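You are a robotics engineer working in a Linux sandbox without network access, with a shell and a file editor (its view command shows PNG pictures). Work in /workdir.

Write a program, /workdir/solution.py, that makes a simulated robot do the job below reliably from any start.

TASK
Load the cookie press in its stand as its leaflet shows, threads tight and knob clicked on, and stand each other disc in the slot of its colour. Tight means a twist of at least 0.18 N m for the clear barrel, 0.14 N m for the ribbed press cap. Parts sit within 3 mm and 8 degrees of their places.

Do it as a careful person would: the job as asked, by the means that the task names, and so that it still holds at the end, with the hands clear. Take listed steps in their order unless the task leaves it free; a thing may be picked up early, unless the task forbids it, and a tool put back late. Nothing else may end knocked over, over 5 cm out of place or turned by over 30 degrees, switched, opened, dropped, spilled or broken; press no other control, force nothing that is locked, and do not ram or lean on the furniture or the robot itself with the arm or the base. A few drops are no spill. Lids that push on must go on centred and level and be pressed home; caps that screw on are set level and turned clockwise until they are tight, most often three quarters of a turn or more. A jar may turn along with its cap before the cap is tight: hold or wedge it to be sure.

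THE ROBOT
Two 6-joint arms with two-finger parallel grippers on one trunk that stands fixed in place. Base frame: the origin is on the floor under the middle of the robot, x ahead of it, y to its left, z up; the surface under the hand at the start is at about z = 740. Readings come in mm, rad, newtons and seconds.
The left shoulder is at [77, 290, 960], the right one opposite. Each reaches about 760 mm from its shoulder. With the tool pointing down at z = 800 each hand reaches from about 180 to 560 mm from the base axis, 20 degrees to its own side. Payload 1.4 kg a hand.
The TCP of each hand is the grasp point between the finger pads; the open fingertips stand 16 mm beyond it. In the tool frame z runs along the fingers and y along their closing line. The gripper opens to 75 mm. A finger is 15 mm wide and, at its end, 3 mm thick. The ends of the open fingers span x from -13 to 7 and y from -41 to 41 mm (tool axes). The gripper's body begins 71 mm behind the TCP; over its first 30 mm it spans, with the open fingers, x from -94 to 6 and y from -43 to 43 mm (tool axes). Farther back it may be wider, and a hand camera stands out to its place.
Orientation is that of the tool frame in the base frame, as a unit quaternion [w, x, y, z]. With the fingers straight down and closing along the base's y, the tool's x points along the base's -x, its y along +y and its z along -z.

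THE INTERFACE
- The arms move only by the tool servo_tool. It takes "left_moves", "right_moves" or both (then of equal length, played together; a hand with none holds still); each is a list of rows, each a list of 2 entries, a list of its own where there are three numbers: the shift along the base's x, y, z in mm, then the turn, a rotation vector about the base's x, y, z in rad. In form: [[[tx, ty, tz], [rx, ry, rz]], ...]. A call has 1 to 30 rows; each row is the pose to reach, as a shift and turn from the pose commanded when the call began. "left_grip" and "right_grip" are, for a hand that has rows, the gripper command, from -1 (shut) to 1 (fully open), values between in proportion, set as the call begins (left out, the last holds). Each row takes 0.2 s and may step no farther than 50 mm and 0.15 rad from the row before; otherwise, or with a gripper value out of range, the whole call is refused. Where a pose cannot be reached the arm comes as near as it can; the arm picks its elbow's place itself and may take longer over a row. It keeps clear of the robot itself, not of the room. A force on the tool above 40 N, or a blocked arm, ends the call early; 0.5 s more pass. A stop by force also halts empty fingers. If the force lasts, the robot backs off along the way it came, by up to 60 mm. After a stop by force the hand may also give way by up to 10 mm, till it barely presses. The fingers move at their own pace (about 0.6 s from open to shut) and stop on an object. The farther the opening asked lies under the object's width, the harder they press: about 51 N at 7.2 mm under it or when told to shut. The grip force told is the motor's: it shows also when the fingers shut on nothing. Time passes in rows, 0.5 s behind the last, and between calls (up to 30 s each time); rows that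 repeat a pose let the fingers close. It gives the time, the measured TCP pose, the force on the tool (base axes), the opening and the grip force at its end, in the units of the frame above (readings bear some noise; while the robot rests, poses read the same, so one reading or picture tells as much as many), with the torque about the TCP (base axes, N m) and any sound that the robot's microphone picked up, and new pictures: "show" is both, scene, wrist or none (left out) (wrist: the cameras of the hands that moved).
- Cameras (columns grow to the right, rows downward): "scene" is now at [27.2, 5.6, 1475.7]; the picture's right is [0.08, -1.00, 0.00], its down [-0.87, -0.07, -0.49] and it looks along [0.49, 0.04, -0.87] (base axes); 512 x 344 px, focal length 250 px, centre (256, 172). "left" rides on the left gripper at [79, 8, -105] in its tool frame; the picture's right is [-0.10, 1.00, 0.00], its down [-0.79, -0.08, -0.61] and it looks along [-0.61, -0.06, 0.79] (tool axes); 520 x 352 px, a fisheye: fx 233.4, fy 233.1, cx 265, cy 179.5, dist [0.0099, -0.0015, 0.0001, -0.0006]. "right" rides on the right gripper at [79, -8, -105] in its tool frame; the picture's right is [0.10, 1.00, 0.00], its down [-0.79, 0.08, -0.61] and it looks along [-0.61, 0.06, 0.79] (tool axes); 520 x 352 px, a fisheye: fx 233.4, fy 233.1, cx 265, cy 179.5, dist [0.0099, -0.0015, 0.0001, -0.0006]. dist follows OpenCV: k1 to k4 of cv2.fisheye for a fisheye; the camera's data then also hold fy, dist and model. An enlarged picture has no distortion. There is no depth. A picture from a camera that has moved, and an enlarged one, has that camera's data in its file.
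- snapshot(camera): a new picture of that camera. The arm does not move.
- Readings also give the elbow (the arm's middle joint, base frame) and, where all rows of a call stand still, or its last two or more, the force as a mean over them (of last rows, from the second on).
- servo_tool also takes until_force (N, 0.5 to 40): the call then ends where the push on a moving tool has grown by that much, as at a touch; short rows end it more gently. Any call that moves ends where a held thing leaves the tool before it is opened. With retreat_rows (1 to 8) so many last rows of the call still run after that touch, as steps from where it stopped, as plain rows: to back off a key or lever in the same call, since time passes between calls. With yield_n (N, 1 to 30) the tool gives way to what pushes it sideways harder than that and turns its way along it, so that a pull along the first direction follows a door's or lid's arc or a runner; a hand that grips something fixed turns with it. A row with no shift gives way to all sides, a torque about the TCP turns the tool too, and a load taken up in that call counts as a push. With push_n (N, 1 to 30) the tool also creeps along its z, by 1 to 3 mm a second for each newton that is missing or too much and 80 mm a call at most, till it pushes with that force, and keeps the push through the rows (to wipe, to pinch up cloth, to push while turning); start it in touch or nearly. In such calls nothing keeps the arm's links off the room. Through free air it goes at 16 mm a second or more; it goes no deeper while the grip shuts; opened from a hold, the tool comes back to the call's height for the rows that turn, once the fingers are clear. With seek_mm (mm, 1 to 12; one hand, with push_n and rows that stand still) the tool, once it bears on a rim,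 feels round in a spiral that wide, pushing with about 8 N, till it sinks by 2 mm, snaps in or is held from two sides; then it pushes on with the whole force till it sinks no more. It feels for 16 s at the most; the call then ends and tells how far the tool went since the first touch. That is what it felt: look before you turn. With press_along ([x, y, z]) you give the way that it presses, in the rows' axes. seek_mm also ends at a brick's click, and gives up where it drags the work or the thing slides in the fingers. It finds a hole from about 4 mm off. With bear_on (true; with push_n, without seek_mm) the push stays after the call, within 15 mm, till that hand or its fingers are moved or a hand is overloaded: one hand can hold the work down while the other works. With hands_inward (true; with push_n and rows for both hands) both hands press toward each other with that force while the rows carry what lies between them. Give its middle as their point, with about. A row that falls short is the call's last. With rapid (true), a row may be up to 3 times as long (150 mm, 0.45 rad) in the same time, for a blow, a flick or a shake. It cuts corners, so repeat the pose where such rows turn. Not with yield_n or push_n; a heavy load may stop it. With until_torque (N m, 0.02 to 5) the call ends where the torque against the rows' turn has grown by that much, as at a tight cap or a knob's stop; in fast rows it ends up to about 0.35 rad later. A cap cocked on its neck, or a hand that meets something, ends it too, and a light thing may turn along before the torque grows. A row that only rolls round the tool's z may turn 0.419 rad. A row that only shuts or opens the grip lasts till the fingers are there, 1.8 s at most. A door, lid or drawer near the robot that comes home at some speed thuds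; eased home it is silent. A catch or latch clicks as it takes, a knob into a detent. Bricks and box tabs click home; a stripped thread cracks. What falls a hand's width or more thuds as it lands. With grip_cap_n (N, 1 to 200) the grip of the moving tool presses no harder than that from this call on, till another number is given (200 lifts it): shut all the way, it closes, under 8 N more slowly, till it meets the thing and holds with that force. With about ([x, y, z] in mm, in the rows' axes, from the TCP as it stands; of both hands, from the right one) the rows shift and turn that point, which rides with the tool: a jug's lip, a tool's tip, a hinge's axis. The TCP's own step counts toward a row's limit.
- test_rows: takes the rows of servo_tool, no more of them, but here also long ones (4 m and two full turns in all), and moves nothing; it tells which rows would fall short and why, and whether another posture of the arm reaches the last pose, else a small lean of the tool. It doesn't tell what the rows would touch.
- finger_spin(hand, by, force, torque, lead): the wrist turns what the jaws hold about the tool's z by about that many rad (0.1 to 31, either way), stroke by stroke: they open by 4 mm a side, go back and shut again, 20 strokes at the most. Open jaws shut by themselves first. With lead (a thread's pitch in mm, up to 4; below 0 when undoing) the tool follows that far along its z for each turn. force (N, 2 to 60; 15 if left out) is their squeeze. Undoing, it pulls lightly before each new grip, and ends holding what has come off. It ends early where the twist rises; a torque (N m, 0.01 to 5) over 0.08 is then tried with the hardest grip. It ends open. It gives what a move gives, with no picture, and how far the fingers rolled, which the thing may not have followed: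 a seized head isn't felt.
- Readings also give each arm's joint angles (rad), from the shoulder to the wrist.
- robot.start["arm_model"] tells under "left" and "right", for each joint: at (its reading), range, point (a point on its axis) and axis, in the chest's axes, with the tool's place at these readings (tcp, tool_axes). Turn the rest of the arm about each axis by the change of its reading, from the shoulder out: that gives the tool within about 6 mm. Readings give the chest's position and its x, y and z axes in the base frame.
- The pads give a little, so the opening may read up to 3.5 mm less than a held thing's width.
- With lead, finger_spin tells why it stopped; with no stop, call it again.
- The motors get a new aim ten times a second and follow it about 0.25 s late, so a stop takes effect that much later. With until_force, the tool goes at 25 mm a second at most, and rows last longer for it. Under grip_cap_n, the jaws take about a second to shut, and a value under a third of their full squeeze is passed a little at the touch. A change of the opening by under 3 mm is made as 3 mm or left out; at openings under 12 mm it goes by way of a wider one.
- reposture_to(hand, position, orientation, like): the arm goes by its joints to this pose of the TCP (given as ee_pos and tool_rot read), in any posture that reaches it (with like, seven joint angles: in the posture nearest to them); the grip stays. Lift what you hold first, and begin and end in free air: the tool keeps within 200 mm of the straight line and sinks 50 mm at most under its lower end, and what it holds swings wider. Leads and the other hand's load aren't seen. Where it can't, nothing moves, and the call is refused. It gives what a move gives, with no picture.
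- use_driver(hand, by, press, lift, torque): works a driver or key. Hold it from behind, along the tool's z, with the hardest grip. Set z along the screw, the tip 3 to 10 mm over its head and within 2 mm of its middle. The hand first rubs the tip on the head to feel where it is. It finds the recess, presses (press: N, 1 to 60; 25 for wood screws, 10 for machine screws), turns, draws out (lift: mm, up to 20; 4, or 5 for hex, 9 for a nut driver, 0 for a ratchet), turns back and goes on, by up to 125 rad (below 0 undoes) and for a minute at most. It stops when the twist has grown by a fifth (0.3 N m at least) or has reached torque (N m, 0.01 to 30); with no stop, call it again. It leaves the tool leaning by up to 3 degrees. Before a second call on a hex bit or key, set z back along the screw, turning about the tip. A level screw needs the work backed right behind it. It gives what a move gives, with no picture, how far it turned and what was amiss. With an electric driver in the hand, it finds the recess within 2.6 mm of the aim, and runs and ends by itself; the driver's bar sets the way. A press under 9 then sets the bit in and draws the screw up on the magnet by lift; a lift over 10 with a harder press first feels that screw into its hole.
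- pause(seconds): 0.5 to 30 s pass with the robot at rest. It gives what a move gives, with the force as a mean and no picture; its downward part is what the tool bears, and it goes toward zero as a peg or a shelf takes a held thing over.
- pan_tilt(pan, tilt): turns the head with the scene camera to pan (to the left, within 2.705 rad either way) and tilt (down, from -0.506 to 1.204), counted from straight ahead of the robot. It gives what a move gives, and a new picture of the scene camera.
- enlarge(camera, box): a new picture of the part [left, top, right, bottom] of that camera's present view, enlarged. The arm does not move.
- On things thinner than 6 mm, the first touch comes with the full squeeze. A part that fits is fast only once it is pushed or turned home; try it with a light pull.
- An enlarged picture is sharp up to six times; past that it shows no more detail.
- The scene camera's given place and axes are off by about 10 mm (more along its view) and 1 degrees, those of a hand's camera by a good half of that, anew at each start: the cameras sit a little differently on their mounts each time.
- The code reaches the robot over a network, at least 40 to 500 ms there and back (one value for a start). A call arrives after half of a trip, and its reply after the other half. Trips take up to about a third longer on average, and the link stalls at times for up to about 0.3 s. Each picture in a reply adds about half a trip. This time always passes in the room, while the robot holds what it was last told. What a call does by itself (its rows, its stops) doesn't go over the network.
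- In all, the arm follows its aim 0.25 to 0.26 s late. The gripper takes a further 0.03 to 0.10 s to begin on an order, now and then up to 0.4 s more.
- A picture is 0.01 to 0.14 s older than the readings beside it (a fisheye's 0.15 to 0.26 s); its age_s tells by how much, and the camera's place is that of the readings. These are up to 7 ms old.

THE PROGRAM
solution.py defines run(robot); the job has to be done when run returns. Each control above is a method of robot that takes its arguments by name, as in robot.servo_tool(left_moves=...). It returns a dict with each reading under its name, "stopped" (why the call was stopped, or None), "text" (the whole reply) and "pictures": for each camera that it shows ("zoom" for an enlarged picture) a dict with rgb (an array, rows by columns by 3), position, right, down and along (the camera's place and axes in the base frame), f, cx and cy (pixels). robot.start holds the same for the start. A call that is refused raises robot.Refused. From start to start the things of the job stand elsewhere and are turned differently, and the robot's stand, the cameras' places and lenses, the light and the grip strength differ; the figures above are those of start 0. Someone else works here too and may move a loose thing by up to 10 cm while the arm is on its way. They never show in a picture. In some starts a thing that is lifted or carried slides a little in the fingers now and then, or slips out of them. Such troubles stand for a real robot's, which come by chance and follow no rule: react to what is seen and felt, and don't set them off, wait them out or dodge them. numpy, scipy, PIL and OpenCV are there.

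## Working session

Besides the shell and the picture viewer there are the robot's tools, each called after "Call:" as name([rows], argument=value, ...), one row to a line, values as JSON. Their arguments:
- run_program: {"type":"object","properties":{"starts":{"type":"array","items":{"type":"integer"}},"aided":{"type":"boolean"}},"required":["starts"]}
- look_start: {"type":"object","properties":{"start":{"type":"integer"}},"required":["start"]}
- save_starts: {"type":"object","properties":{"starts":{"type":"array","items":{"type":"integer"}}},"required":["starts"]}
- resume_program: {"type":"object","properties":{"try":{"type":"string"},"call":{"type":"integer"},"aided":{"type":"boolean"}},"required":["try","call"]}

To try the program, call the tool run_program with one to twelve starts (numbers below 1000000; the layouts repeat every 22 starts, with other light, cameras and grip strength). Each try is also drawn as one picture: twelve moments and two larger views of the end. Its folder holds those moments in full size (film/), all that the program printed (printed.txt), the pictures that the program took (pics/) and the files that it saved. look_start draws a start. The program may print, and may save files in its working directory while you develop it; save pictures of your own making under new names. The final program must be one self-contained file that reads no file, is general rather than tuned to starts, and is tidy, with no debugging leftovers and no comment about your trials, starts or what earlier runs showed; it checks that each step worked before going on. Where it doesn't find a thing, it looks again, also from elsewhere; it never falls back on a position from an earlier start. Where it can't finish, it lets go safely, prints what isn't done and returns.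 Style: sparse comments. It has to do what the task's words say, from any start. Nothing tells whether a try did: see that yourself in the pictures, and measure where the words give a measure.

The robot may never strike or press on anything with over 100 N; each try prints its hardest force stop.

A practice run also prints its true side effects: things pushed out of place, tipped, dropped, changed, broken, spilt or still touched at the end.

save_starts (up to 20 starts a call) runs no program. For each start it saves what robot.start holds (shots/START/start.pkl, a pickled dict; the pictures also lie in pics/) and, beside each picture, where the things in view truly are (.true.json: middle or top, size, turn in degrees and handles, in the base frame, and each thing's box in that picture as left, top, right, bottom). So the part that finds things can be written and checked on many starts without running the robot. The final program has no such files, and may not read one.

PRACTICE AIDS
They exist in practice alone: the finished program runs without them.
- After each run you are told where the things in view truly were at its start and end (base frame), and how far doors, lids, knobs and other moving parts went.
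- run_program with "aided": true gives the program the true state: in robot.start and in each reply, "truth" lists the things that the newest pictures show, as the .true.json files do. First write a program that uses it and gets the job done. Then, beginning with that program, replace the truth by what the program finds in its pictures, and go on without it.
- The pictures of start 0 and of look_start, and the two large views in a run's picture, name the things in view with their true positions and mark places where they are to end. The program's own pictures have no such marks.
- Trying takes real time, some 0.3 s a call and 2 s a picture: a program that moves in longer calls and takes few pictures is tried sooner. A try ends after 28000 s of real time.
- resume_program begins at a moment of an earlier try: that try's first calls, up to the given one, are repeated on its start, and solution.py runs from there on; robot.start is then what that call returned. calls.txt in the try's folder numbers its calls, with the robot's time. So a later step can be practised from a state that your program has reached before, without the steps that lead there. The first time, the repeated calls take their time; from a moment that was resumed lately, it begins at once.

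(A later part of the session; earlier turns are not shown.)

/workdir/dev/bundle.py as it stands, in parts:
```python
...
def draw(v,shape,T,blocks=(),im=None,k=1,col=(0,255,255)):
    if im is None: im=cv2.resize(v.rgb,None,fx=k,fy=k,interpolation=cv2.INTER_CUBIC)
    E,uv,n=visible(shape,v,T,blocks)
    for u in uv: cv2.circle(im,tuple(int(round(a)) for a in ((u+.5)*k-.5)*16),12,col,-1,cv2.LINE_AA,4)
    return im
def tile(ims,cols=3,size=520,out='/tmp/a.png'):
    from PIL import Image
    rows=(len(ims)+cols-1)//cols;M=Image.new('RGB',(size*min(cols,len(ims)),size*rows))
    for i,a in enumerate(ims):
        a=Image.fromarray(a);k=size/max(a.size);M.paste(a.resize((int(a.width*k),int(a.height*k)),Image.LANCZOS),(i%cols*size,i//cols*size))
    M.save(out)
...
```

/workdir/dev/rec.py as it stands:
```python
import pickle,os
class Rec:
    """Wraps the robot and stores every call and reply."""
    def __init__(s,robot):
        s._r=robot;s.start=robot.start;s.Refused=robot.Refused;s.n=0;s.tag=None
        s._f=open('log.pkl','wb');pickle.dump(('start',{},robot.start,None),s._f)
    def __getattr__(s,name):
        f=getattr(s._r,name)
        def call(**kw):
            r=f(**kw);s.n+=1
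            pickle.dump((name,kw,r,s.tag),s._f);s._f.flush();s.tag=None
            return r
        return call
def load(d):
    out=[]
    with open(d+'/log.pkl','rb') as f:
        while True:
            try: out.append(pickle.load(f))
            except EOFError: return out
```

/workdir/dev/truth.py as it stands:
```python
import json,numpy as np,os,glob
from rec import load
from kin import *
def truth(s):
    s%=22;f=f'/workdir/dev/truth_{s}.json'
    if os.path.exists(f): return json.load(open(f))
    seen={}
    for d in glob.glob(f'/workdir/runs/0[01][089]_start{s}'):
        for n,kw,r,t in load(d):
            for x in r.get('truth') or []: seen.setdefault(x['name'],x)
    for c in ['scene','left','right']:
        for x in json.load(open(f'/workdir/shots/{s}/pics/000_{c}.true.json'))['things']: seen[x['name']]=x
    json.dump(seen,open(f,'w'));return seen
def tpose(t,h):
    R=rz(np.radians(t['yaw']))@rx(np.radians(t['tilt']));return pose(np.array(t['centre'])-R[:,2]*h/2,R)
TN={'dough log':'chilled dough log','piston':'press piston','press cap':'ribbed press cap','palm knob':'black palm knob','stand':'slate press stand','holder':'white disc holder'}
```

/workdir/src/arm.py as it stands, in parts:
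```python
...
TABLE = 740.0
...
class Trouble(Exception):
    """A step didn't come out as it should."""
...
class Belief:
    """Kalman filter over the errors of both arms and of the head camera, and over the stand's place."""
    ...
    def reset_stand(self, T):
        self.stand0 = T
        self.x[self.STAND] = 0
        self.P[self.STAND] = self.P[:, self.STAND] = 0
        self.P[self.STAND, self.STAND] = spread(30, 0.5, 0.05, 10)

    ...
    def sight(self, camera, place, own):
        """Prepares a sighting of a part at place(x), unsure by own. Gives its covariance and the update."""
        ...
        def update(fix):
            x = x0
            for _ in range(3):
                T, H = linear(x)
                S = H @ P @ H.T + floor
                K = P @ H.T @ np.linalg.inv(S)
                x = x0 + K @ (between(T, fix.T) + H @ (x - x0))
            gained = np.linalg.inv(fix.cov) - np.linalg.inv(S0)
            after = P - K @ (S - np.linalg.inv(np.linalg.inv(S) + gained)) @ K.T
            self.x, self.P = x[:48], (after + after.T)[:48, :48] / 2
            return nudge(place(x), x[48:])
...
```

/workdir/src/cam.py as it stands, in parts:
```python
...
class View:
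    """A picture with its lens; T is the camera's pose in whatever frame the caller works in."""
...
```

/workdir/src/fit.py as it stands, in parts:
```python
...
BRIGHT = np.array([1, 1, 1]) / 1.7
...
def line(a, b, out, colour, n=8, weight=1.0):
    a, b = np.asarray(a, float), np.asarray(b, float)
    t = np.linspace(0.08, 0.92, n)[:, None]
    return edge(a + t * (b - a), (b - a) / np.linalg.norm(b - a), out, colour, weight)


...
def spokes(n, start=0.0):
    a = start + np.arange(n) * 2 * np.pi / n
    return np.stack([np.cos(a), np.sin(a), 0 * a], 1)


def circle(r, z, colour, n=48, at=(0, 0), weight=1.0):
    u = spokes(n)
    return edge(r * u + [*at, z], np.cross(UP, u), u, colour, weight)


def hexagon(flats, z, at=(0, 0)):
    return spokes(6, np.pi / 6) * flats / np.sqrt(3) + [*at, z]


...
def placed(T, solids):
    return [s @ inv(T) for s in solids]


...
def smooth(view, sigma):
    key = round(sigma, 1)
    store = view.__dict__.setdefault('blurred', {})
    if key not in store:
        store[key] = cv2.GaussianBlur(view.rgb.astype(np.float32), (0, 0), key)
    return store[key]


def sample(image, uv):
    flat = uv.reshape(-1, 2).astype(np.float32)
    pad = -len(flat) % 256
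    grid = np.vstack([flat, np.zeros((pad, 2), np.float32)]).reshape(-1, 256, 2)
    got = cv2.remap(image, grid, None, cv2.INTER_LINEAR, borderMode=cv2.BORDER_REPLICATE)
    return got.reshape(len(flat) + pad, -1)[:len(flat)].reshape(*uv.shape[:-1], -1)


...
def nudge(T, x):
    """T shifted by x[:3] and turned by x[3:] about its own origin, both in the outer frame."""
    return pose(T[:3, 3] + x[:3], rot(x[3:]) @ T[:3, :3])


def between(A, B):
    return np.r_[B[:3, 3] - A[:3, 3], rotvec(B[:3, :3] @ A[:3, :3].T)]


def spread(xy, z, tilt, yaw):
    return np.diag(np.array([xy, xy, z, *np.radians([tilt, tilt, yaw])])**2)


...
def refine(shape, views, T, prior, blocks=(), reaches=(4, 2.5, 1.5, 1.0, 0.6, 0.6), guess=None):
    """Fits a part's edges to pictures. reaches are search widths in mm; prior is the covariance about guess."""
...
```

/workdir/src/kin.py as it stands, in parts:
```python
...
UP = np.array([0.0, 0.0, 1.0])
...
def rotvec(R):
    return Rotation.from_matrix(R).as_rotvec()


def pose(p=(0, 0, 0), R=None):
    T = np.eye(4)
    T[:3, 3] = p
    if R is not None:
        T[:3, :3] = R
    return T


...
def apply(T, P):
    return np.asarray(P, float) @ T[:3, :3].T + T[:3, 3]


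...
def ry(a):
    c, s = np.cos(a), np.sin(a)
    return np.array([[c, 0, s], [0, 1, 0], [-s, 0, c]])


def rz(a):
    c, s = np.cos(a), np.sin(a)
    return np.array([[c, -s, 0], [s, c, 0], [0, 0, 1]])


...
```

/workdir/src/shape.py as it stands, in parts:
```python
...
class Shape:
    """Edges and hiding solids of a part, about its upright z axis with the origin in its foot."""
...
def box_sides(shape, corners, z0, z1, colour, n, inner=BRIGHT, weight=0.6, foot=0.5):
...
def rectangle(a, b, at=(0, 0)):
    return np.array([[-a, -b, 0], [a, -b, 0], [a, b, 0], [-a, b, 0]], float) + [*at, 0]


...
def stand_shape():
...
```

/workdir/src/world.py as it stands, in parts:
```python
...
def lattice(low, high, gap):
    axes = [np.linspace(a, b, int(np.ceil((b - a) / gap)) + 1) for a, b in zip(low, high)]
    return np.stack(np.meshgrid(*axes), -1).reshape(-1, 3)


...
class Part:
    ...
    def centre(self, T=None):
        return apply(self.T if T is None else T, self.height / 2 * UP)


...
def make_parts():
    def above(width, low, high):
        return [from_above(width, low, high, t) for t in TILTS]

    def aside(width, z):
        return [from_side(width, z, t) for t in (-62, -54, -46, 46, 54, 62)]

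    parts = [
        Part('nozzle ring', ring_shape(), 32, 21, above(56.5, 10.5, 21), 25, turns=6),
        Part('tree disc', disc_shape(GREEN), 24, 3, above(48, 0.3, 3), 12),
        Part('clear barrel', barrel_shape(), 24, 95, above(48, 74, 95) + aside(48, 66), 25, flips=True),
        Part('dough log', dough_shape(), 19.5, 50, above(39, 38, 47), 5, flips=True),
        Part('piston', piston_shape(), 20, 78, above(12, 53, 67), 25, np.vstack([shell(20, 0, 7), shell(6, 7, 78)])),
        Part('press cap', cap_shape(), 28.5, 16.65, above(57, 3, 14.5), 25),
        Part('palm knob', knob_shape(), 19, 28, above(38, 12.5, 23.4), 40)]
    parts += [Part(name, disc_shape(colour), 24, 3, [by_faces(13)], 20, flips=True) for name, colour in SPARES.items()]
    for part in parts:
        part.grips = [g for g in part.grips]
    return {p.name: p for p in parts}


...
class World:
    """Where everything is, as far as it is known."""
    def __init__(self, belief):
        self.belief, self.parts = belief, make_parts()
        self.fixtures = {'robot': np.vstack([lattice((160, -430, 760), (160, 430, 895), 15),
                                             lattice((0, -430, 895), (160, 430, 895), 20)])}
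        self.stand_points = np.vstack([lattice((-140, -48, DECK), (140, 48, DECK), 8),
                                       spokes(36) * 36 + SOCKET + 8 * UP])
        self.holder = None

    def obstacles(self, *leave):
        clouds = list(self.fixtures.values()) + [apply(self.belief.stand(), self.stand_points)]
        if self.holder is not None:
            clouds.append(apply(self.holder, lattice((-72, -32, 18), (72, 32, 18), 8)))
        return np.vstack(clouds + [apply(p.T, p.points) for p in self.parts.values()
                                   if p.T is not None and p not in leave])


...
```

```bash
cd /workdir; cat > src/survey.py <<'E'
from world import *

# ranges of: warmth (0 grey, 1 as the table), pinkness, and brightness against the table
TONES = {
    'table': ((0.72, 1.45), (-0.16, 0.2), (-0.7, 0.35)),
    'slate': ((-0.7, 0.25), (-0.25, 0.3), (-2.5, -0.05)),
    'black': ((-0.7, 0.6), (-0.3, 0.4), (-3.5, -0.25)),
    'white': ((-0.5, 0.35), (-0.2, 0.2), (0.22, 1.2)),
    'milky': ((-0.5, 0.5), (-0.2, 0.2), (-0.15, 0.4)),
    'dough': ((0.45, 1.45), (-0.7, -0.27), (-0.3, 0.9)),
    'red': ((0.7, 4), (0.85, 5), (-2.5, 0.1)),
    'green': ((-2, 0.5), (-5, -0.9), (-1, 0.9)),
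    'pink': ((-0.6, 0.7), (0.4, 1.8), (-0.5, 0.7)),
    'blue': ((-6, -0.9), (-1.2, 0.8), (-1, 0.8)),
    'yellow': ((1.2, 4), (-2.2, -0.45), (-0.5, 0.9)),
    'orange': ((1.45, 4), (-0.3, 0.85), (-0.6, 0.6)),
}


def chroma(rgb):
    l = np.log(rgb + 8.0)
    return np.stack([l[..., 0] - l[..., 1], l[..., 2] - l[..., 1], l[..., 1]], -1)


def inside(view, uv):
    return (uv > 1).all(-1) & (uv < [view.w - 2, view.h - 2]).all(-1)


class Palette:
    """Tells colours apart against those of the table and of white things, as one camera shows them."""

    def __init__(self, view):
        uv = view.px(lattice((250, -350, TABLE), (900, 350, TABLE), 6))
        seen = chroma(sample(smooth(view, 0.8), uv[inside(view, uv)]))
        self.table = np.median(seen[seen[:, 0] - seen[:, 1] > 0.4], 0)
        pale = seen[(seen[:, 2] > self.table[2] + 0.2) & (seen[:, 1] > self.table[1] + 0.15)]
        self.grey = np.median(pale, 0) if len(pale) > 20 else self.table + [-0.22, 0.27, 0.43]

    def tones(self, rgb):
        c = chroma(rgb) - [*self.grey[:2], self.table[2]]
        a, b = (self.table - self.grey)[:2] / np.sum((self.table - self.grey)[:2]**2)
        return c @ np.array([[a, -b, 0], [b, a, 0], [0, 0, 1]])

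    def share(self, tones, name):
        low, high = np.array(TONES[name]).T
        return np.clip(np.minimum(tones - low, high - tones) / (0.2, 0.1, 0.16) + 0.5, 0, 1).prod(-1).astype(np.float32)


def cylinder(r, z0, z1):
    return np.vstack([spokes(20) * r + z * UP for z in (z0, z1)])


def paint(view, T, pieces, corner=(0, 0), size=None):
    """The pixels that convex pieces at T cover."""
    mask = np.zeros(size or (view.h, view.w), np.uint8)
    for piece in pieces:
        uv = ((view.px(apply(T, piece)) - corner) * 8).clip(-3e4, 3e4).astype(np.int32)
        cv2.fillConvexPoly(mask, cv2.convexHull(uv), 255, cv2.LINE_AA, 3)
    return mask.astype(np.float32) / 255


def grown(mask, pixels):
    return cv2.dilate(mask, cv2.getStructuringElement(cv2.MORPH_ELLIPSE, (2 * int(pixels) + 1,) * 2))


class Sheet:
    """One picture of the table, and what has been explained in it."""

    def __init__(self, view, palette):
        self.view, self.palette = view, palette
        self.tones = palette.tones(smooth(view, 0.6))
        self.wood = palette.share(self.tones, 'table')
        self.taken = np.zeros_like(self.wood)

    def scale(self, p):
        return self.view.f / np.linalg.norm(p - self.view.T[:3, 3])

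    def claim(self, T, pieces, margin=2):
        self.taken = np.maximum(self.taken, grown(paint(self.view, T, pieces), margin * self.scale(T[:3, 3])))

    def spot(self, tone, pieces, rests, allowed, around=None):
        """Places where pieces in one of their resting poses cover a patch of the tone, with a score for each."""
        view, found = self.view, []
        share = self.palette.share(self.tones, tone) * (1 - self.taken)
        ground = (self.wood if around is None else 1 - share) * (1 - self.taken) + 0.6 * self.taken - share
        points = np.vstack(pieces)
        middle = (points.min(0) + points.max(0)) / 2
        size = np.ptp(points, axis=0).max()
        count, _, stats, centres = cv2.connectedComponentsWithStats((share > 0.5).astype(np.uint8))
        for box, uv in zip(stats[1:], centres[1:]):
            k = self.scale(view.hit(uv, TABLE))
            if box[4] < 0.02 * (size * k)**2 or not allowed(view.hit(uv, TABLE), max(box[2:4]) / k / 2):
                continue
            for rest in rests:
                anchor = apply(rest, middle)
                T, reach = pose(view.hit(uv, anchor[2]) - anchor) @ rest, max(box[2:4]) // 2 + 3
                for _ in range(2):
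                    at = view.px(apply(T, middle))
                    half = int(min(np.abs(view.px(apply(T, points)) - at).max() + 9 * k + 2, 400))
                    corner = at.round() - half
                    body = paint(view, T, pieces, corner, (2 * half + 1,) * 2)
                    band = grown(body, max(6 * k, 2)) - grown(body, 1)
                    crop = [cv2.getRectSubPix(cv2.copyMakeBorder(m, 1, 1, 1, 1, cv2.BORDER_CONSTANT, value=0),
                                              (2 * (half + reach) + 1,) * 2, tuple(at.round() + 1)) for m in (share, ground)]
                    score = sum(w * cv2.matchTemplate(c, m / (m.sum() + 1e-6), cv2.TM_CCORR)
                                for w, c, m in zip((0.65, 0.35), crop, (body, band)))
                    _, best, _, step = cv2.minMaxLoc(score)
                    T = pose(view.hit(at + step - reach, anchor[2]) - anchor) @ rest
                    reach = 3
                    if best < 0.3:
                        break
                if allowed(apply(T, middle), 0):
                    found.append((best, T, self))
        return found


def turned(rest, step, span=360):
    return [pose(TABLE * UP, rz(np.radians(a))) @ rest for a in range(0, span, step)]


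def lying(r, lean=0.0):
    return pose(r * UP, ry(np.pi / 2 + lean))


LEAFLET = np.array([[0, -210, 0], [0, 210, 0], [135, 210, 265], [135, -210, 265]], float)
HOLDER = box((-72, 72), (-32, 32), (0, 18))
STAND = box((-140, 140), (-48, 48), (0, DECK))
POCKETS = 36.0 * np.arange(4) - 54
RING_WALL = [np.vstack([hexagon(flats, z)[[i - 1, i]] for flats in (56.5, 42) for z in (0, 21)]) for i in range(6)]

# for each part: its tone, the pieces that show it, and the ways it can rest on the table
LOOKS = {
    'press cap': ('red', [cylinder(28.5, 0, 16)], turned(pose(), 360)),
    'nozzle ring': ('red', RING_WALL, turned(pose(), 15, 60)),
    'tree disc': ('green', [cylinder(24, 0, 3)], turned(pose(18 * UP), 360)),
    'palm knob': ('black', [cylinder(19, 14, 25), cylinder(11.6, 0, 14)], turned(pose(), 360)),
    'dough log': ('dough', [cylinder(19, 0, 50)], turned(pose(), 360)),
    'clear barrel': ('milky', [cylinder(24, 0, 95)], turned(lying(24), 12, 180) + turned(pose(), 360)),
    'piston': ('white', [cylinder(20, 0, 6.6)], turned(pose(), 360)),
}


def leaflet_shape():
    s = Shape()
    a, b, c, d = LEAFLET
    s.fixed = [line(a, b, [-1, 0, -1], BLUE, 30), line(b, c, [0, 1, 0], BRIGHT, 20), line(d, a, [0, -1, 0], BRIGHT, 20),
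               line(c, d, [1, 0, 1], BRIGHT, 30)]
    return s


def holder_shape():
    s = Shape()
    box_sides(s, rectangle(72, 32), 0, 18, BLUE, 14, weight=0.7)
    return s


def best_of(found, shape, prior, keep=4):
    """Fits the likeliest places to the edges in the picture; gives score, pose and sheet of the best."""
    results = []
    for score, T, sheet in sorted(found, key=lambda f: -f[0])[:keep]:
        if score > 0.35:
            fix = refine(shape, [sheet.view], T, prior, reaches=(6, 4, 2.5, 2, 1.5))
            results.append((score + 0.4 * fix.support, fix.T if fix.support > 0.3 else T, sheet))
    return max(results, key=lambda r: r[0], default=(0.0, None, None))
E
cat > dev/sv2.py <<'E'
import sys;sys.path[:0]=['/workdir/src','/workdir/dev']
from survey import *
from rec import load
from truth import *
from bundle import draw,tile
import time
np.set_printoptions(precision=1,suppress=True,linewidth=200,sign=' ')
parts=make_parts();ims=[]
for s in (1,2,3,4,6,8,9,12,14,17,20,21):
    L=load(f'/workdir/runs/009_start{s}');tr=truth(s);t0=time.time()
    z=[View(r['pictures']['zoom']) for n,kw,r,t in L if n=='enlarge' and kw['camera']=='scene']
    w=[View(r['pictures']['scene']) for n,kw,r,t in L if n=='pan_tilt'][0]
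    W=Sheet(w,Palette(w));Z=[Sheet(v,W.palette) for v in z]
    ok=lambda p,m:190-m<p[0]<820+m and -520-m<p[1]<480+m
    sc,T,_=best_of(W.spot('white',[LEAFLET],[pose(TABLE*UP,rz(a)) for a in(-.2,-.1,0,.1,.2)],lambda p,m:450<p[0]<1400 and abs(p[1])<600,around=1),leaflet_shape(),spread(15,3,3,5))
    print(s,'leaf',round(sc,2),T[:3,3],np.degrees(rotvec(T[:3,:3])),end=' ')
    im=draw(w,leaflet_shape(),T,k=2)
    for a in Z+[W]: a.claim(T,[LEAFLET],4)
    for name,tone,pc,rests,shape in [('stand','slate',[STAND],turned(pose(),10,180),stand_shape()),('holder','white',[HOLDER],turned(pose(),10,180),holder_shape())]+[(n,*l,parts[n].shape) for n,l in LOOKS.items()]:
        f=[x for a in (Z if name not in('stand',) else [W]) for x in a.spot(tone,pc,rests,ok)]
        if name=='stand': f+=[(a,T@pose(R=rz(np.pi)),b) for a,T,b in f]
        sc,T,sh=best_of(f,shape,spread(5,1,.3,6))
        if T is None: print(name,'NONE',end=' ');continue
        c=apply(T,(np.vstack(pc).min(0)+np.vstack(pc).max(0))/2);t=tr.get(TN.get(name,name))
        oth=max([a for a,U,_ in f if np.linalg.norm(U[:3,3]-T[:3,3])>(120 if name in('stand','holder','clear barrel') and 0 else 25) and np.linalg.norm(apply(U,np.vstack(pc).mean(0))-c)>25],default=0)
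        print(name.split()[-1],f'{sc:.2f}/{max(a for a,_,_ in f):.2f}/{oth:.2f}',(c-t['centre'])[:2].round().astype(int) if t else '',end=' ')
        for a in Z+[W]: a.claim(T,pc)
        im=draw(w,shape,T,im=im,k=2)
    print(f'{time.time()-t0:.1f}s');ims.append(im[40:560,250:900])
tile(ims,4,480)
E
python3 dev/sv2.py
```

```text
1 leaf 0.81 [ 839.4 -237.6  738.7] [ 0.1 -0.1 -1.1] stand 0.99/0.77/0.48 [ 29  18] holder 0.82/0.66/0.57  cap 1.10/0.88/0.56 [ 30   2] ring 1.12/0.83/0.00 [ 20   6] disc 0.93/0.68/0.34 [ 21  13] knob 1.05/0.74/0.47 [25 -6] log 1.08/0.83/0.00 [21 -4] barrel 0.94/0.77/0.52 [ 16  15] piston 1.08/0.77/0.62 [25 -5] 1.9s
2 leaf 1.14 [735.  -57.9 736.4] [-0.3  5.3 -0.8] stand 0.99/0.75/0.58 [ 1 -1] holder 0.90/0.71/0.55 [-3  1] cap 1.12/0.89/0.75 [-4  7] ring 1.02/0.80/0.00 [-4 -3] disc 0.80/0.64/0.00 [ 4 -5] knob 1.01/0.77/0.49 [ 2  6] log 0.98/0.78/0.00 [-2  7] barrel 0.94/0.80/0.51 [ 0 -3] piston 0.95/0.69/0.54 [ 3  3] 2.0s
3 leaf 1.05 [ 658.4   25.8  742.9] [ 0.3  0.8 -5.2] stand 1.15/0.79/0.46 [-10   8] holder 1.04/0.74/0.57 [-13   9] cap 1.12/0.87/0.50 [-11   8] ring 1.02/0.67/0.00 [-12   8] disc 0.88/0.67/0.00 [-11   9] knob 1.12/0.78/0.00 [-12   9] log 1.10/0.82/0.00 [-13  10] barrel 1.06/0.89/0.56 [-11   9] piston 1.05/0.76/0.53 [-12   8] 2.1s
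4 leaf 1.12 [ 623.4  146.9  740.8] [ 1.7  1.2  1. ] stand 1.08/0.74/0.63 [-1 31] holder 0.92/0.65/0.59 [-1 32] cap 1.14/0.90/0.65 [-1 29] ring 1.19/0.83/0.00 [  0  33] tree disc NONE knob 1.11/0.77/0.20 [-1 29] log 1.12/0.82/0.00 [-3 32] barrel 0.98/0.76/0.49 [-1 32] piston 1.05/0.77/0.53 [-1 31] 2.0s
6 leaf 1.09 [ 650.5 -117.4  740.7] [-0.9  1.   0. ] stand 1.01/0.73/0.63 [  2 -11] holder 0.95/0.67/0.55 [  0 -12] cap 1.15/0.89/0.58 [ -1 -13] ring 1.07/0.75/0.00 [  2 -10] disc 0.86/0.60/0.00 [  5 -10] knob 1.02/0.70/0.51 [ -2 -13] log 1.09/0.80/0.00 [  1 -10] barrel 1.05/0.88/0.63 [  4 -13] piston 1.05/0.76/0.53 [  0 -11] 1.7s
8 leaf 1.02 [621.   -8.4 742. ] [ 0.1 -1.1  1.8] stand 1.14/0.78/0.64 [11 -8] holder 1.10/0.78/0.64 [13 -9] cap 1.15/0.90/0.62 [12 -9] ring 1.18/0.82/0.00 [13 -8] disc 0.89/0.63/0.00 [12 -8] knob 1.08/0.75/0.50 [ 13 -10] log 0.93/0.67/0.00 [ 13 -12] barrel 1.06/0.87/0.77 [11 -7] piston 1.07/0.79/0.53 [ 12 -10] 2.1s
9 leaf 1.21 [691.2 -61.3 742.2] [ 1.1  3.5  4.4] stand 0.99/0.73/0.61 [-9 12] holder 1.05/0.72/0.56 [-12  13] cap 1.15/0.88/0.61 [-14  18] ring 1.10/0.79/0.00 [-8 12] disc 0.83/0.64/0.00 [-5 12] knob 0.98/0.69/0.37 [-14  15] log 1.05/0.79/0.00 [-11  19] barrel 0.88/0.72/0.66 [-6 12] piston 1.05/0.76/0.54 [-10  16] 1.6s
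12 leaf 1.14 [676.  -39.1 737.4] [-0.1  4.8 -0.6] stand 1.00/0.70/0.58 [  2  14] holder 0.97/0.75/0.56 [-1 12] cap 1.15/0.89/0.67 [  0  17] ring 1.11/0.78/0.00 [-1 12] disc 0.80/0.63/0.00 [  3  10] knob 1.10/0.77/0.45 [  4  18] log 1.01/0.75/0.00 [  1  18] barrel 0.89/0.77/0.67 [-11  14] piston 1.03/0.72/0.55 [-3 20] 1.7s
14 leaf 1.21 [ 692.6   45.   739.8] [ 0.8  4.6  3.7] stand 0.99/0.68/0.57 [-7  8] holder 0.86/0.64/0.57 [-13   7] cap 1.09/0.84/0.73 [-13  10] ring 1.10/0.79/0.00 [-19   3] disc 0.77/0.60/0.00 [-12   1] knob 1.00/0.68/0.41 [-12  15] log 1.01/0.71/0.00 [-11   8] barrel 0.84/0.72/0.49 [-13   4] piston 1.04/0.73/0.54 [-9 12] 1.4s
17 leaf 1.21 [638.9 -24.1 741. ] [ 0.2  3.5 -0.7] stand 1.08/0.75/0.62 [13 -9] holder 1.04/0.75/0.61 [ 12 -10] cap 1.17/0.90/0.59 [13 -6] ring 0.92/0.67/0.00 [ 16 -10] disc 0.78/0.64/0.00 [ 17 -17] knob 1.04/0.76/0.49 [14 -6] log 0.96/0.74/0.00 [ 14   0] barrel 0.80/0.69/0.49 [ 13 -15] piston 0.99/0.74/0.53 [15 -4] 1.7s
20 leaf 1.15 [657.3 -78.4 741.5] [ 1.6  3.1 -0.3] stand 1.09/0.75/0.64 [ 3  0] holder 0.99/0.71/0.54 [ 2 -2] cap 1.15/0.89/0.54 [ 6 -1] ring 0.96/0.67/0.00 [ 7 -3] disc 0.85/0.64/0.00 [ 9 -5] knob 1.07/0.74/0.51 [ 1  3] log 0.86/0.71/0.00 [ 6  3] barrel 0.91/0.76/0.48 [ 2 -5] piston 1.04/0.75/0.58 [ 6  1] 1.8s
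21 leaf 1.12 [551.8 -22.7 738.7] [ 0.5 -0.6  2.5] stand 0.93/0.72/0.58 [-4 21] holder 0.95/0.71/0.56 [-7 26] cap 0.42/0.40/0.35 [ 30  26] ring 0.42/0.37/0.35 [ 47  27] disc 0.50/0.46/0.00 [  6  14] knob 0.94/0.80/0.52 [  1  22] log 1.00/0.78/0.00 [  0  30] barrel 0.93/0.75/0.49 [-7 20] piston 1.00/0.75/0.54 [-2 18] 2.0s
```

View /tmp/a.png

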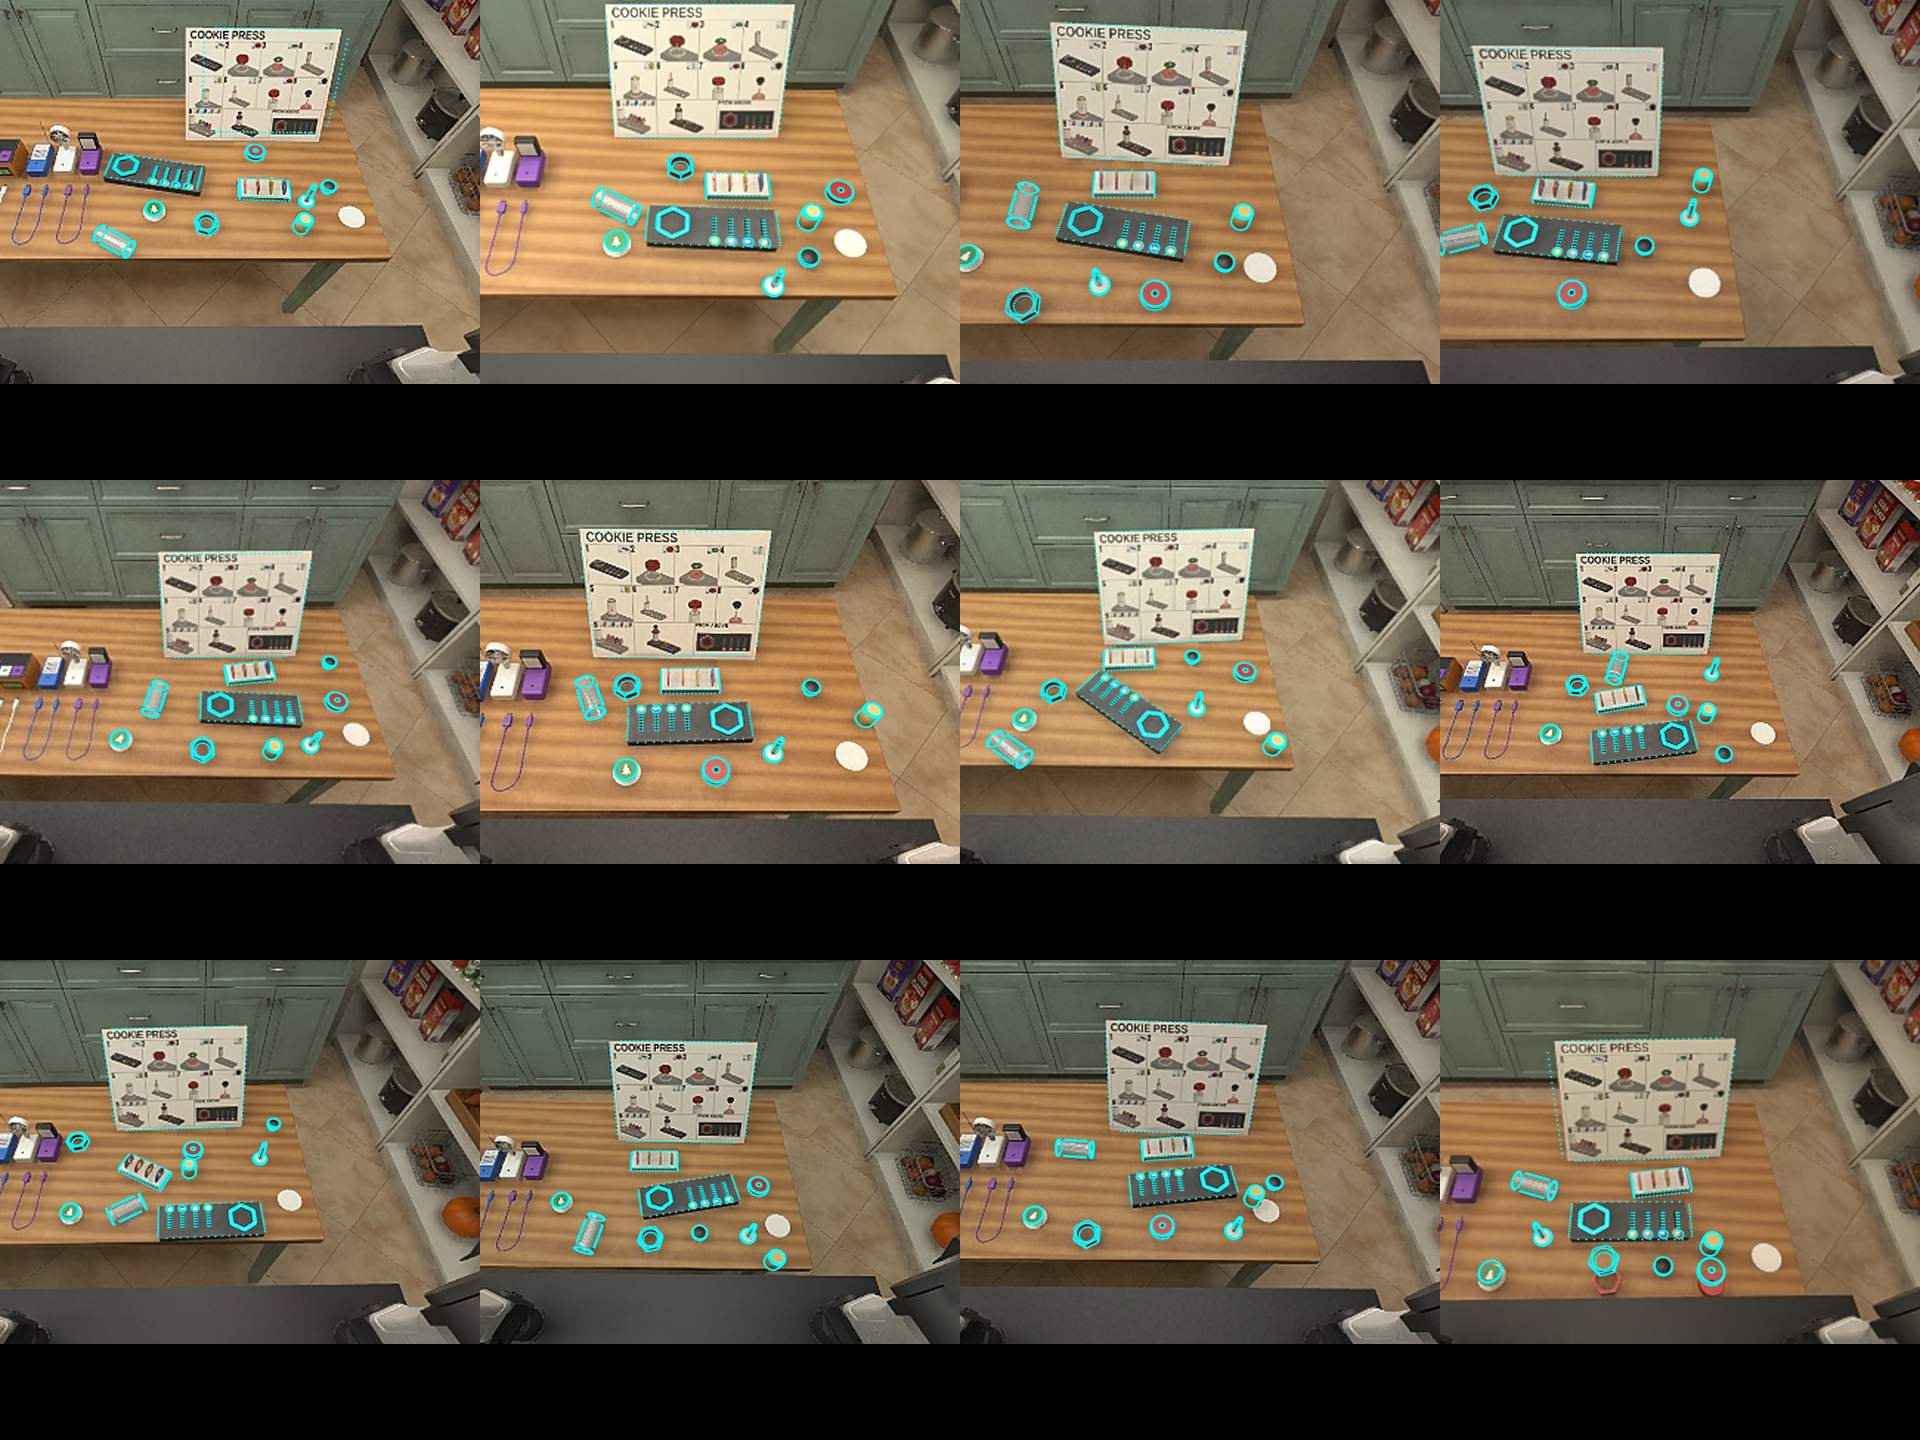

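```bash
cd /workdir; python3 - <<'E'
s=open('src/survey.py').read()
s=s.replace("""    'milky':""","""    'paper': ((-0.5, 0.25), (-0.14, 0.18), (0.05, 1.2)),
    'milky':""")
s=s.replace("for _ in range(2):\n                    at =","for _ in range(3):\n                    at =")
s=s.replace("""                    reach = 3
                    if best < 0.3:
                        break""","""                    if best < 0.25 or np.abs(np.array(step) - reach).max() < 3:
                        break
                    reach = reach // 3 + 2""")
s=s.replace("[135, 210, 265], [135, -210, 265]","[152, 210, 260], [152, -210, 260]")
s+='''

HUES = {'star disc': -25, 'heart disc': 70, 'fish disc': 180, 'shell disc': 12}


def hue_of(palette, view, points):
    """The strongest colour among these points, as warmth and pinkness."""
    uv = view.px(points)
    ok = inside(view, uv)
    if ok.sum() < 0.5 * len(uv):
        return np.zeros(2)
    tones = palette.tones(sample(smooth(view, 0.6), uv[ok]))[:, :2]
    strength = np.linalg.norm(tones, axis=1)
    return tones[strength >= np.percentile(strength, 65)].mean(0)


def pair_up(names, hues):
    """Which of the hues belongs to each of the named discs."""
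    wanted = np.array([spokes(1, np.radians(HUES[n]))[0, :2] for n in names])
    hues = np.array(hues)
    rows, columns = linear_sum_assignment(-wanted @ (hues / np.maximum(np.linalg.norm(hues, axis=1, keepdims=True), 0.5)).T)
    return {names[r]: c for r, c in zip(rows, columns)}


def standing(x, z):
    """A disc on its rim with its middle at x and height z, facing along x."""
    return pose([x - 1.5, 0, z], ry(np.pi / 2))


def pocket(k):
    return standing(POCKETS[k], 29)


def in_area(p, margin):
    return 150 - margin < p[0] < 850 + margin and -560 - margin < p[1] < 560 + margin


class Survey:
    """Reads the head camera's pictures into the world."""

    def __init__(self, robot, world):
        self.robot, self.world, self.belief = robot, world, world.belief
        self.stand_shape, self.holder_shape = stand_shape(), holder_shape()
        self.pictures = self.palette = None

    def shoot(self):
        wide = self.robot.pan_tilt(pan=0.0, tilt=1.03)['pictures']['scene']
        view = View(wide)
        self.pictures = [wide]
        for sides in ((-60, 480), (-480, 60)):
            uv = view.px(box((180, 780), sides, (TABLE, TABLE + 30)))
            low, high = np.maximum(uv.min(0), 0), np.minimum(uv.max(0), [view.w, view.h])
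            self.pictures.append(self.robot.enlarge(camera='scene', box=np.r_[low, high].round().tolist())['pictures']['zoom'])

    def camera(self, x=None):
        return nudge(View(self.pictures[0]).T, (self.belief.x if x is None else x)[Belief.HEAD])

    def read(self):
        views = [View(p, self.camera()) for p in self.pictures]
        self.palette = self.palette or Palette(views[0])
        self.sheets = [Sheet(v, self.palette) for v in views]
        self.find_leaflet()
        self.find_table()
        self.find_stand()
        self.find_holder()
        for name in LOOKS:
            self.find_part(self.world.parts[name])
        self.find_clutter()

    def claim(self, T, pieces, margin=2):
        for sheet in self.sheets:
            sheet.claim(T, pieces, margin)

    def spots(self, tone, pieces, rests):
        return [f for sheet in self.sheets[1:] for f in sheet.spot(tone, pieces, rests, self.on_table)]

    def on_table(self, p, margin):
        return in_area(p, margin) and cv2.pointPolygonTest(self.world.table, tuple(p[:2]), True) > -margin - 5

    def find_leaflet(self):
        rests = [pose(TABLE * UP, rz(a)) for a in np.arange(-0.3, 0.31, 0.1)]
        found = self.sheets[0].spot('paper', [LEAFLET], rests, lambda p, m: 400 < p[0] < 1500 and abs(p[1]) < 700, 1)
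        score, T, _ = best_of(found, leaflet_shape(), spread(15, 2, 1.5, 5))
        if score > 0.6:
            u = lattice((0, -215, 0), (1, 215, 0), 1)[:, :2]
            board = np.array([(-6 + 152 * a, y, 262 * a) for a in np.linspace(0, 1, 22) for y in np.linspace(-215, 215, 30)])
            self.world.fixtures['leaflet'] = apply(T, board)
            self.claim(T, [LEAFLET], 5)

    def find_table(self):
        sheet = self.sheets[0]
        wood = cv2.morphologyEx((sheet.wood > 0.5).astype(np.uint8), cv2.MORPH_OPEN, np.ones((3, 3)))
        _, labels = cv2.connectedComponents(wood)
        uv = sheet.view.px(lattice((280, -300, TABLE), (600, 300, TABLE), 20)).astype(int)
        top = np.bincount(labels[uv[:, 1], uv[:, 0]], minlength=2)[1:].argmax() + 1
        P = sheet.view.hit(np.argwhere(labels == top)[:, ::-1], TABLE)
        self.world.table = cv2.convexHull(P[(P[:, 0] < 1100) & (np.abs(P[:, 1]) < 900), :2].astype(np.float32))

    def find_stand(self):
        wide = self.sheets[0]
        found = sorted(wide.spot('slate', [STAND], turned(pose(), 10, 180), self.on_table), key=lambda f: -f[0])[:2]
        views = [s.view for s in self.sheets[1:]]
        placed_parts = [s for p in self.world.parts.values() if p.home for s in placed(p.T, [p.planes])]
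        fixes = [refine(self.stand_shape, views, T @ pose(R=rz(a)), spread(8, 1, 0.2, 6), placed_parts, (9, 6, 4, 2.5, 2, 1.5))
                 for score, T, _ in found if score > 0.45 for a in (0, np.pi)]
        best = max(fixes, key=lambda f: f.count, default=None)
        if best is None or best.support < 0.3:
            raise Trouble('the stand is not in sight')
        if self.belief.stand0 is None or np.linalg.norm(between(self.belief.stand(), best.T) * [1, 1, 0, 0, 0, 150]) > 9:
            self.belief.reset_stand(level(best.T))
            prior, update = self.belief.sight(self.camera, self.belief.stand, np.zeros((6, 6)))
            update(refine(self.stand_shape, views, best.T, prior, placed_parts, (2.5, 2, 1.5), self.belief.stand()))
            for sheet in self.sheets:
                sheet.view.T = self.camera()
        stand = self.belief.stand()
        self.claim(stand, [STAND, cylinder(38, 0, 30) + SOCKET * [1, 1, 0]], 3)
        if not self.world.slots:
            hues = [max((hue_of(self.palette, v, apply(stand, spokes(16) * 8 + [x, -36, DECK])) for v in views),
                        key=np.linalg.norm) for x in SLOTS]
            self.world.slots = pair_up(list(HUES), hues)

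    def find_holder(self):
        score, T, sheet = best_of(self.spots('white', [HOLDER], turned(pose(), 10, 180)), self.holder_shape, spread(5, 1, 0.3, 6))
        spares = [p for p in self.world.parts.values() if p.name in HUES and not p.home]
        for part in spares:
            part.T = None
        if score < 0.65:
            return
        self.world.holder = T = level(T)
        self.claim(T, [HOLDER, box((-57, 57), (-22, 22), (18, 53))])
        face = np.vstack([spokes(24) * r + 1.5 * UP for r in (15, 20, 23)])
        hues = [hue_of(self.palette, sheet.view, apply(T @ pocket(k), face[face[:, 0] < -4])) for k in range(4)]
        self.hues = hues
        for name, k in pair_up([p.name for p in spares], hues).items():
            if np.linalg.norm(hues[k]) > 0.4:
                self.world.parts[name].T = T @ pocket(k)

    def find_part(self, part):
        tone, pieces, rests = LOOKS[part.name]
        if not part.home:
            score, T, _ = best_of(self.spots(tone, pieces, rests), part.shape, spread(5, 1, 0.3, 6))
            part.T, part.score = (T if score > 0.6 else None), score
        if part.T is not None:
            self.claim(part.T, pieces + [cylinder(7, 0, part.height)], 3)

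    def find_clutter(self):
        """Whatever else stands on the table, as high as its outline in the picture allows."""
        sheet = self.sheets[0]
        other = cv2.blur(((sheet.wood < 0.3) & (sheet.taken < 0.3)).astype(np.float32), (2, 2))
        ground = lattice((170, -600, TABLE), (900, 700, TABLE), 9)
        ground = ground[[cv2.pointPolygonTest(self.world.table, tuple(p[:2]), True) > 14 for p in ground]]
        columns = ground[:, None] + np.arange(1, 150, 9)[:, None] * UP
        filled = np.cumprod(sample(other, sheet.view.px(columns))[..., 0] > 0.6, axis=1).astype(bool)
        self.world.fixtures['clutter'] = columns[filled]
'''
s=s.replace("            u = lattice((0, -215, 0), (1, 215, 0), 1)[:, :2]\n","")
s=s.replace("from world import *\n","from world import *\nfrom scipy.optimize import linear_sum_assignment\n")
open('src/survey.py','w').write(s)
s=open('src/world.py').read()
s=s.replace("        self.holder = None\n","        self.holder = self.table = None\n        self.slots = {}\n")
s=s.replace("FACE = ",'''def level(T):
    return pose([*T[:2, 3], TABLE], rz(np.arctan2(T[1, 0], T[0, 0])))


FACE = ''',1)
s=s.replace("    for part in parts:\n        part.grips = [g for g in part.grips]\n","")
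open('src/world.py','w').write(s)
E
cat > dev/sv3.py <<'E'
import sys;sys.path[:0]=['/workdir/src','/workdir/dev']
from survey import *
from rec import load
from truth import *
from bundle import draw,tile
import time,pickle
np.set_printoptions(precision=1,suppress=True,linewidth=200,sign=' ')
ims=[]
for d in sys.argv[1:]:
    s=int(d.split('start')[-1]);L=load(d);tr=truth(s);t0=time.time()
    W=World(Belief());S=Survey(None,W)
    S.pictures=[[r['pictures']['scene'] for n,kw,r,t in L if n=='pan_tilt'][0]]+[r['pictures']['zoom'] for n,kw,r,t in L if n=='enlarge' and kw['camera']=='scene'][:2]
    S.read();c=apply(W.belief.stand(),[0,0,15])-tr['slate press stand']['centre']
    print(s,c,[W.slots[n] for n in HUES],[(int(np.degrees(np.arctan2(h[1],h[0]))),round(float(np.linalg.norm(h)),1)) for h in S.hues],end=' ')
    for n,p in W.parts.items():
        t=tr.get(TN.get(n,n))
        if p.T is None: print(n,'NONE',end=' ')
        elif t and np.linalg.norm(p.centre()-t['centre']-c)>10: print(n,p.centre()-t['centre']-c,end=' ')
    print(f'{time.time()-t0:.1f}s')
    im=np.zeros((480,640,3),np.uint8);f=lambda P:np.c_[(700-P[:,1])*.48,(1000-P[:,0])*.55].astype(int)
    cv2.polylines(im,[f(W.table[:,0])],True,(90,60,0))
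    P=W.obstacles();P=P[np.argsort(P[:,2])]
    for (x,y),z in zip(f(P),P[:,2]): cv2.circle(im,(x,y),2,[int(a) for a in cv2.applyColorMap(np.uint8([[np.clip((z-740)*1.7,0,255)]]),cv2.COLORMAP_JET)[0,0,::-1]],-1)
    ims.append(im)
tile(ims,4,480)
E
python3 dev/sv3.py $(for s in 1 2 3 4 6 8 9 12 14 17 20 21; do echo runs/009_start$s; done)
```

```text
1 [-0.2  4.6  0. ] [np.int64(0), np.int64(1), np.int64(2), np.int64(3)] [(176, 1.1), (-18, 1.4), (5, 1.2), (60, 0.9)] 2.8s
2 [11.9 -4.2 -0. ] [np.int64(0), np.int64(1), np.int64(2), np.int64(3)] [(172, 1.0), (-18, 1.3), (9, 1.2), (72, 1.0)] 2.5s
3 [-8.5  4.9 -0. ] [np.int64(0), np.int64(1), np.int64(2), np.int64(3)] [(174, 1.1), (-18, 1.4), (7, 1.3), (66, 1.0)] 2.2s
4 [-0.2 22.8 -0. ] [np.int64(0), np.int64(1), np.int64(2), np.int64(3)] [(168, 1.0), (-17, 1.4), (15, 1.3), (66, 1.2)] 1.8s
6 [  2.7 -10.4   0. ] [np.int64(0), np.int64(1), np.int64(2), np.int64(3)] [(173, 1.1), (-14, 1.3), (12, 1.3), (69, 1.1)] 2.3s
8 [ 7.6 -7.4  0. ] [np.int64(0), np.int64(1), np.int64(2), np.int64(3)] [(171, 0.9), (-18, 1.3), (8, 1.2), (70, 1.0)] 3.1s
9 [-0.6 14.3 -0. ] [np.int64(0), np.int64(1), np.int64(2), np.int64(3)] [(168, 0.7), (-15, 1.0), (11, 1.0), (63, 0.8)] 2.1s
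12 [12.2 10.3 -0. ] [np.int64(0), np.int64(1), np.int64(2), np.int64(3)] [(173, 0.9), (-16, 1.1), (6, 1.2), (61, 0.8)] 2.2s
14 [-1.8  5.9 -0. ] [np.int64(0), np.int64(1), np.int64(2), np.int64(3)] [(175, 1.1), (-16, 1.4), (15, 1.5), (67, 1.4)] 2.0s
17 [15.1 -4.3 -0. ] [np.int64(0), np.int64(1), np.int64(2), np.int64(3)] [(177, 1.0), (-14, 0.9), (16, 1.1), (69, 1.0)] 2.2s
20 [ 9.3 -5.3 -0. ] [np.int64(0), np.int64(1), np.int64(2), np.int64(3)] [(173, 0.9), (-15, 1.2), (10, 1.2), (63, 0.9)] 2.7s
21 [11.3 12.2 -0. ] [np.int64(0), np.int64(1), np.int64(2), np.int64(3)] [(167, 1.0), (-16, 1.1), (16, 1.2), (67, 1.0)] nozzle ring NONE press cap NONE 2.6s
```

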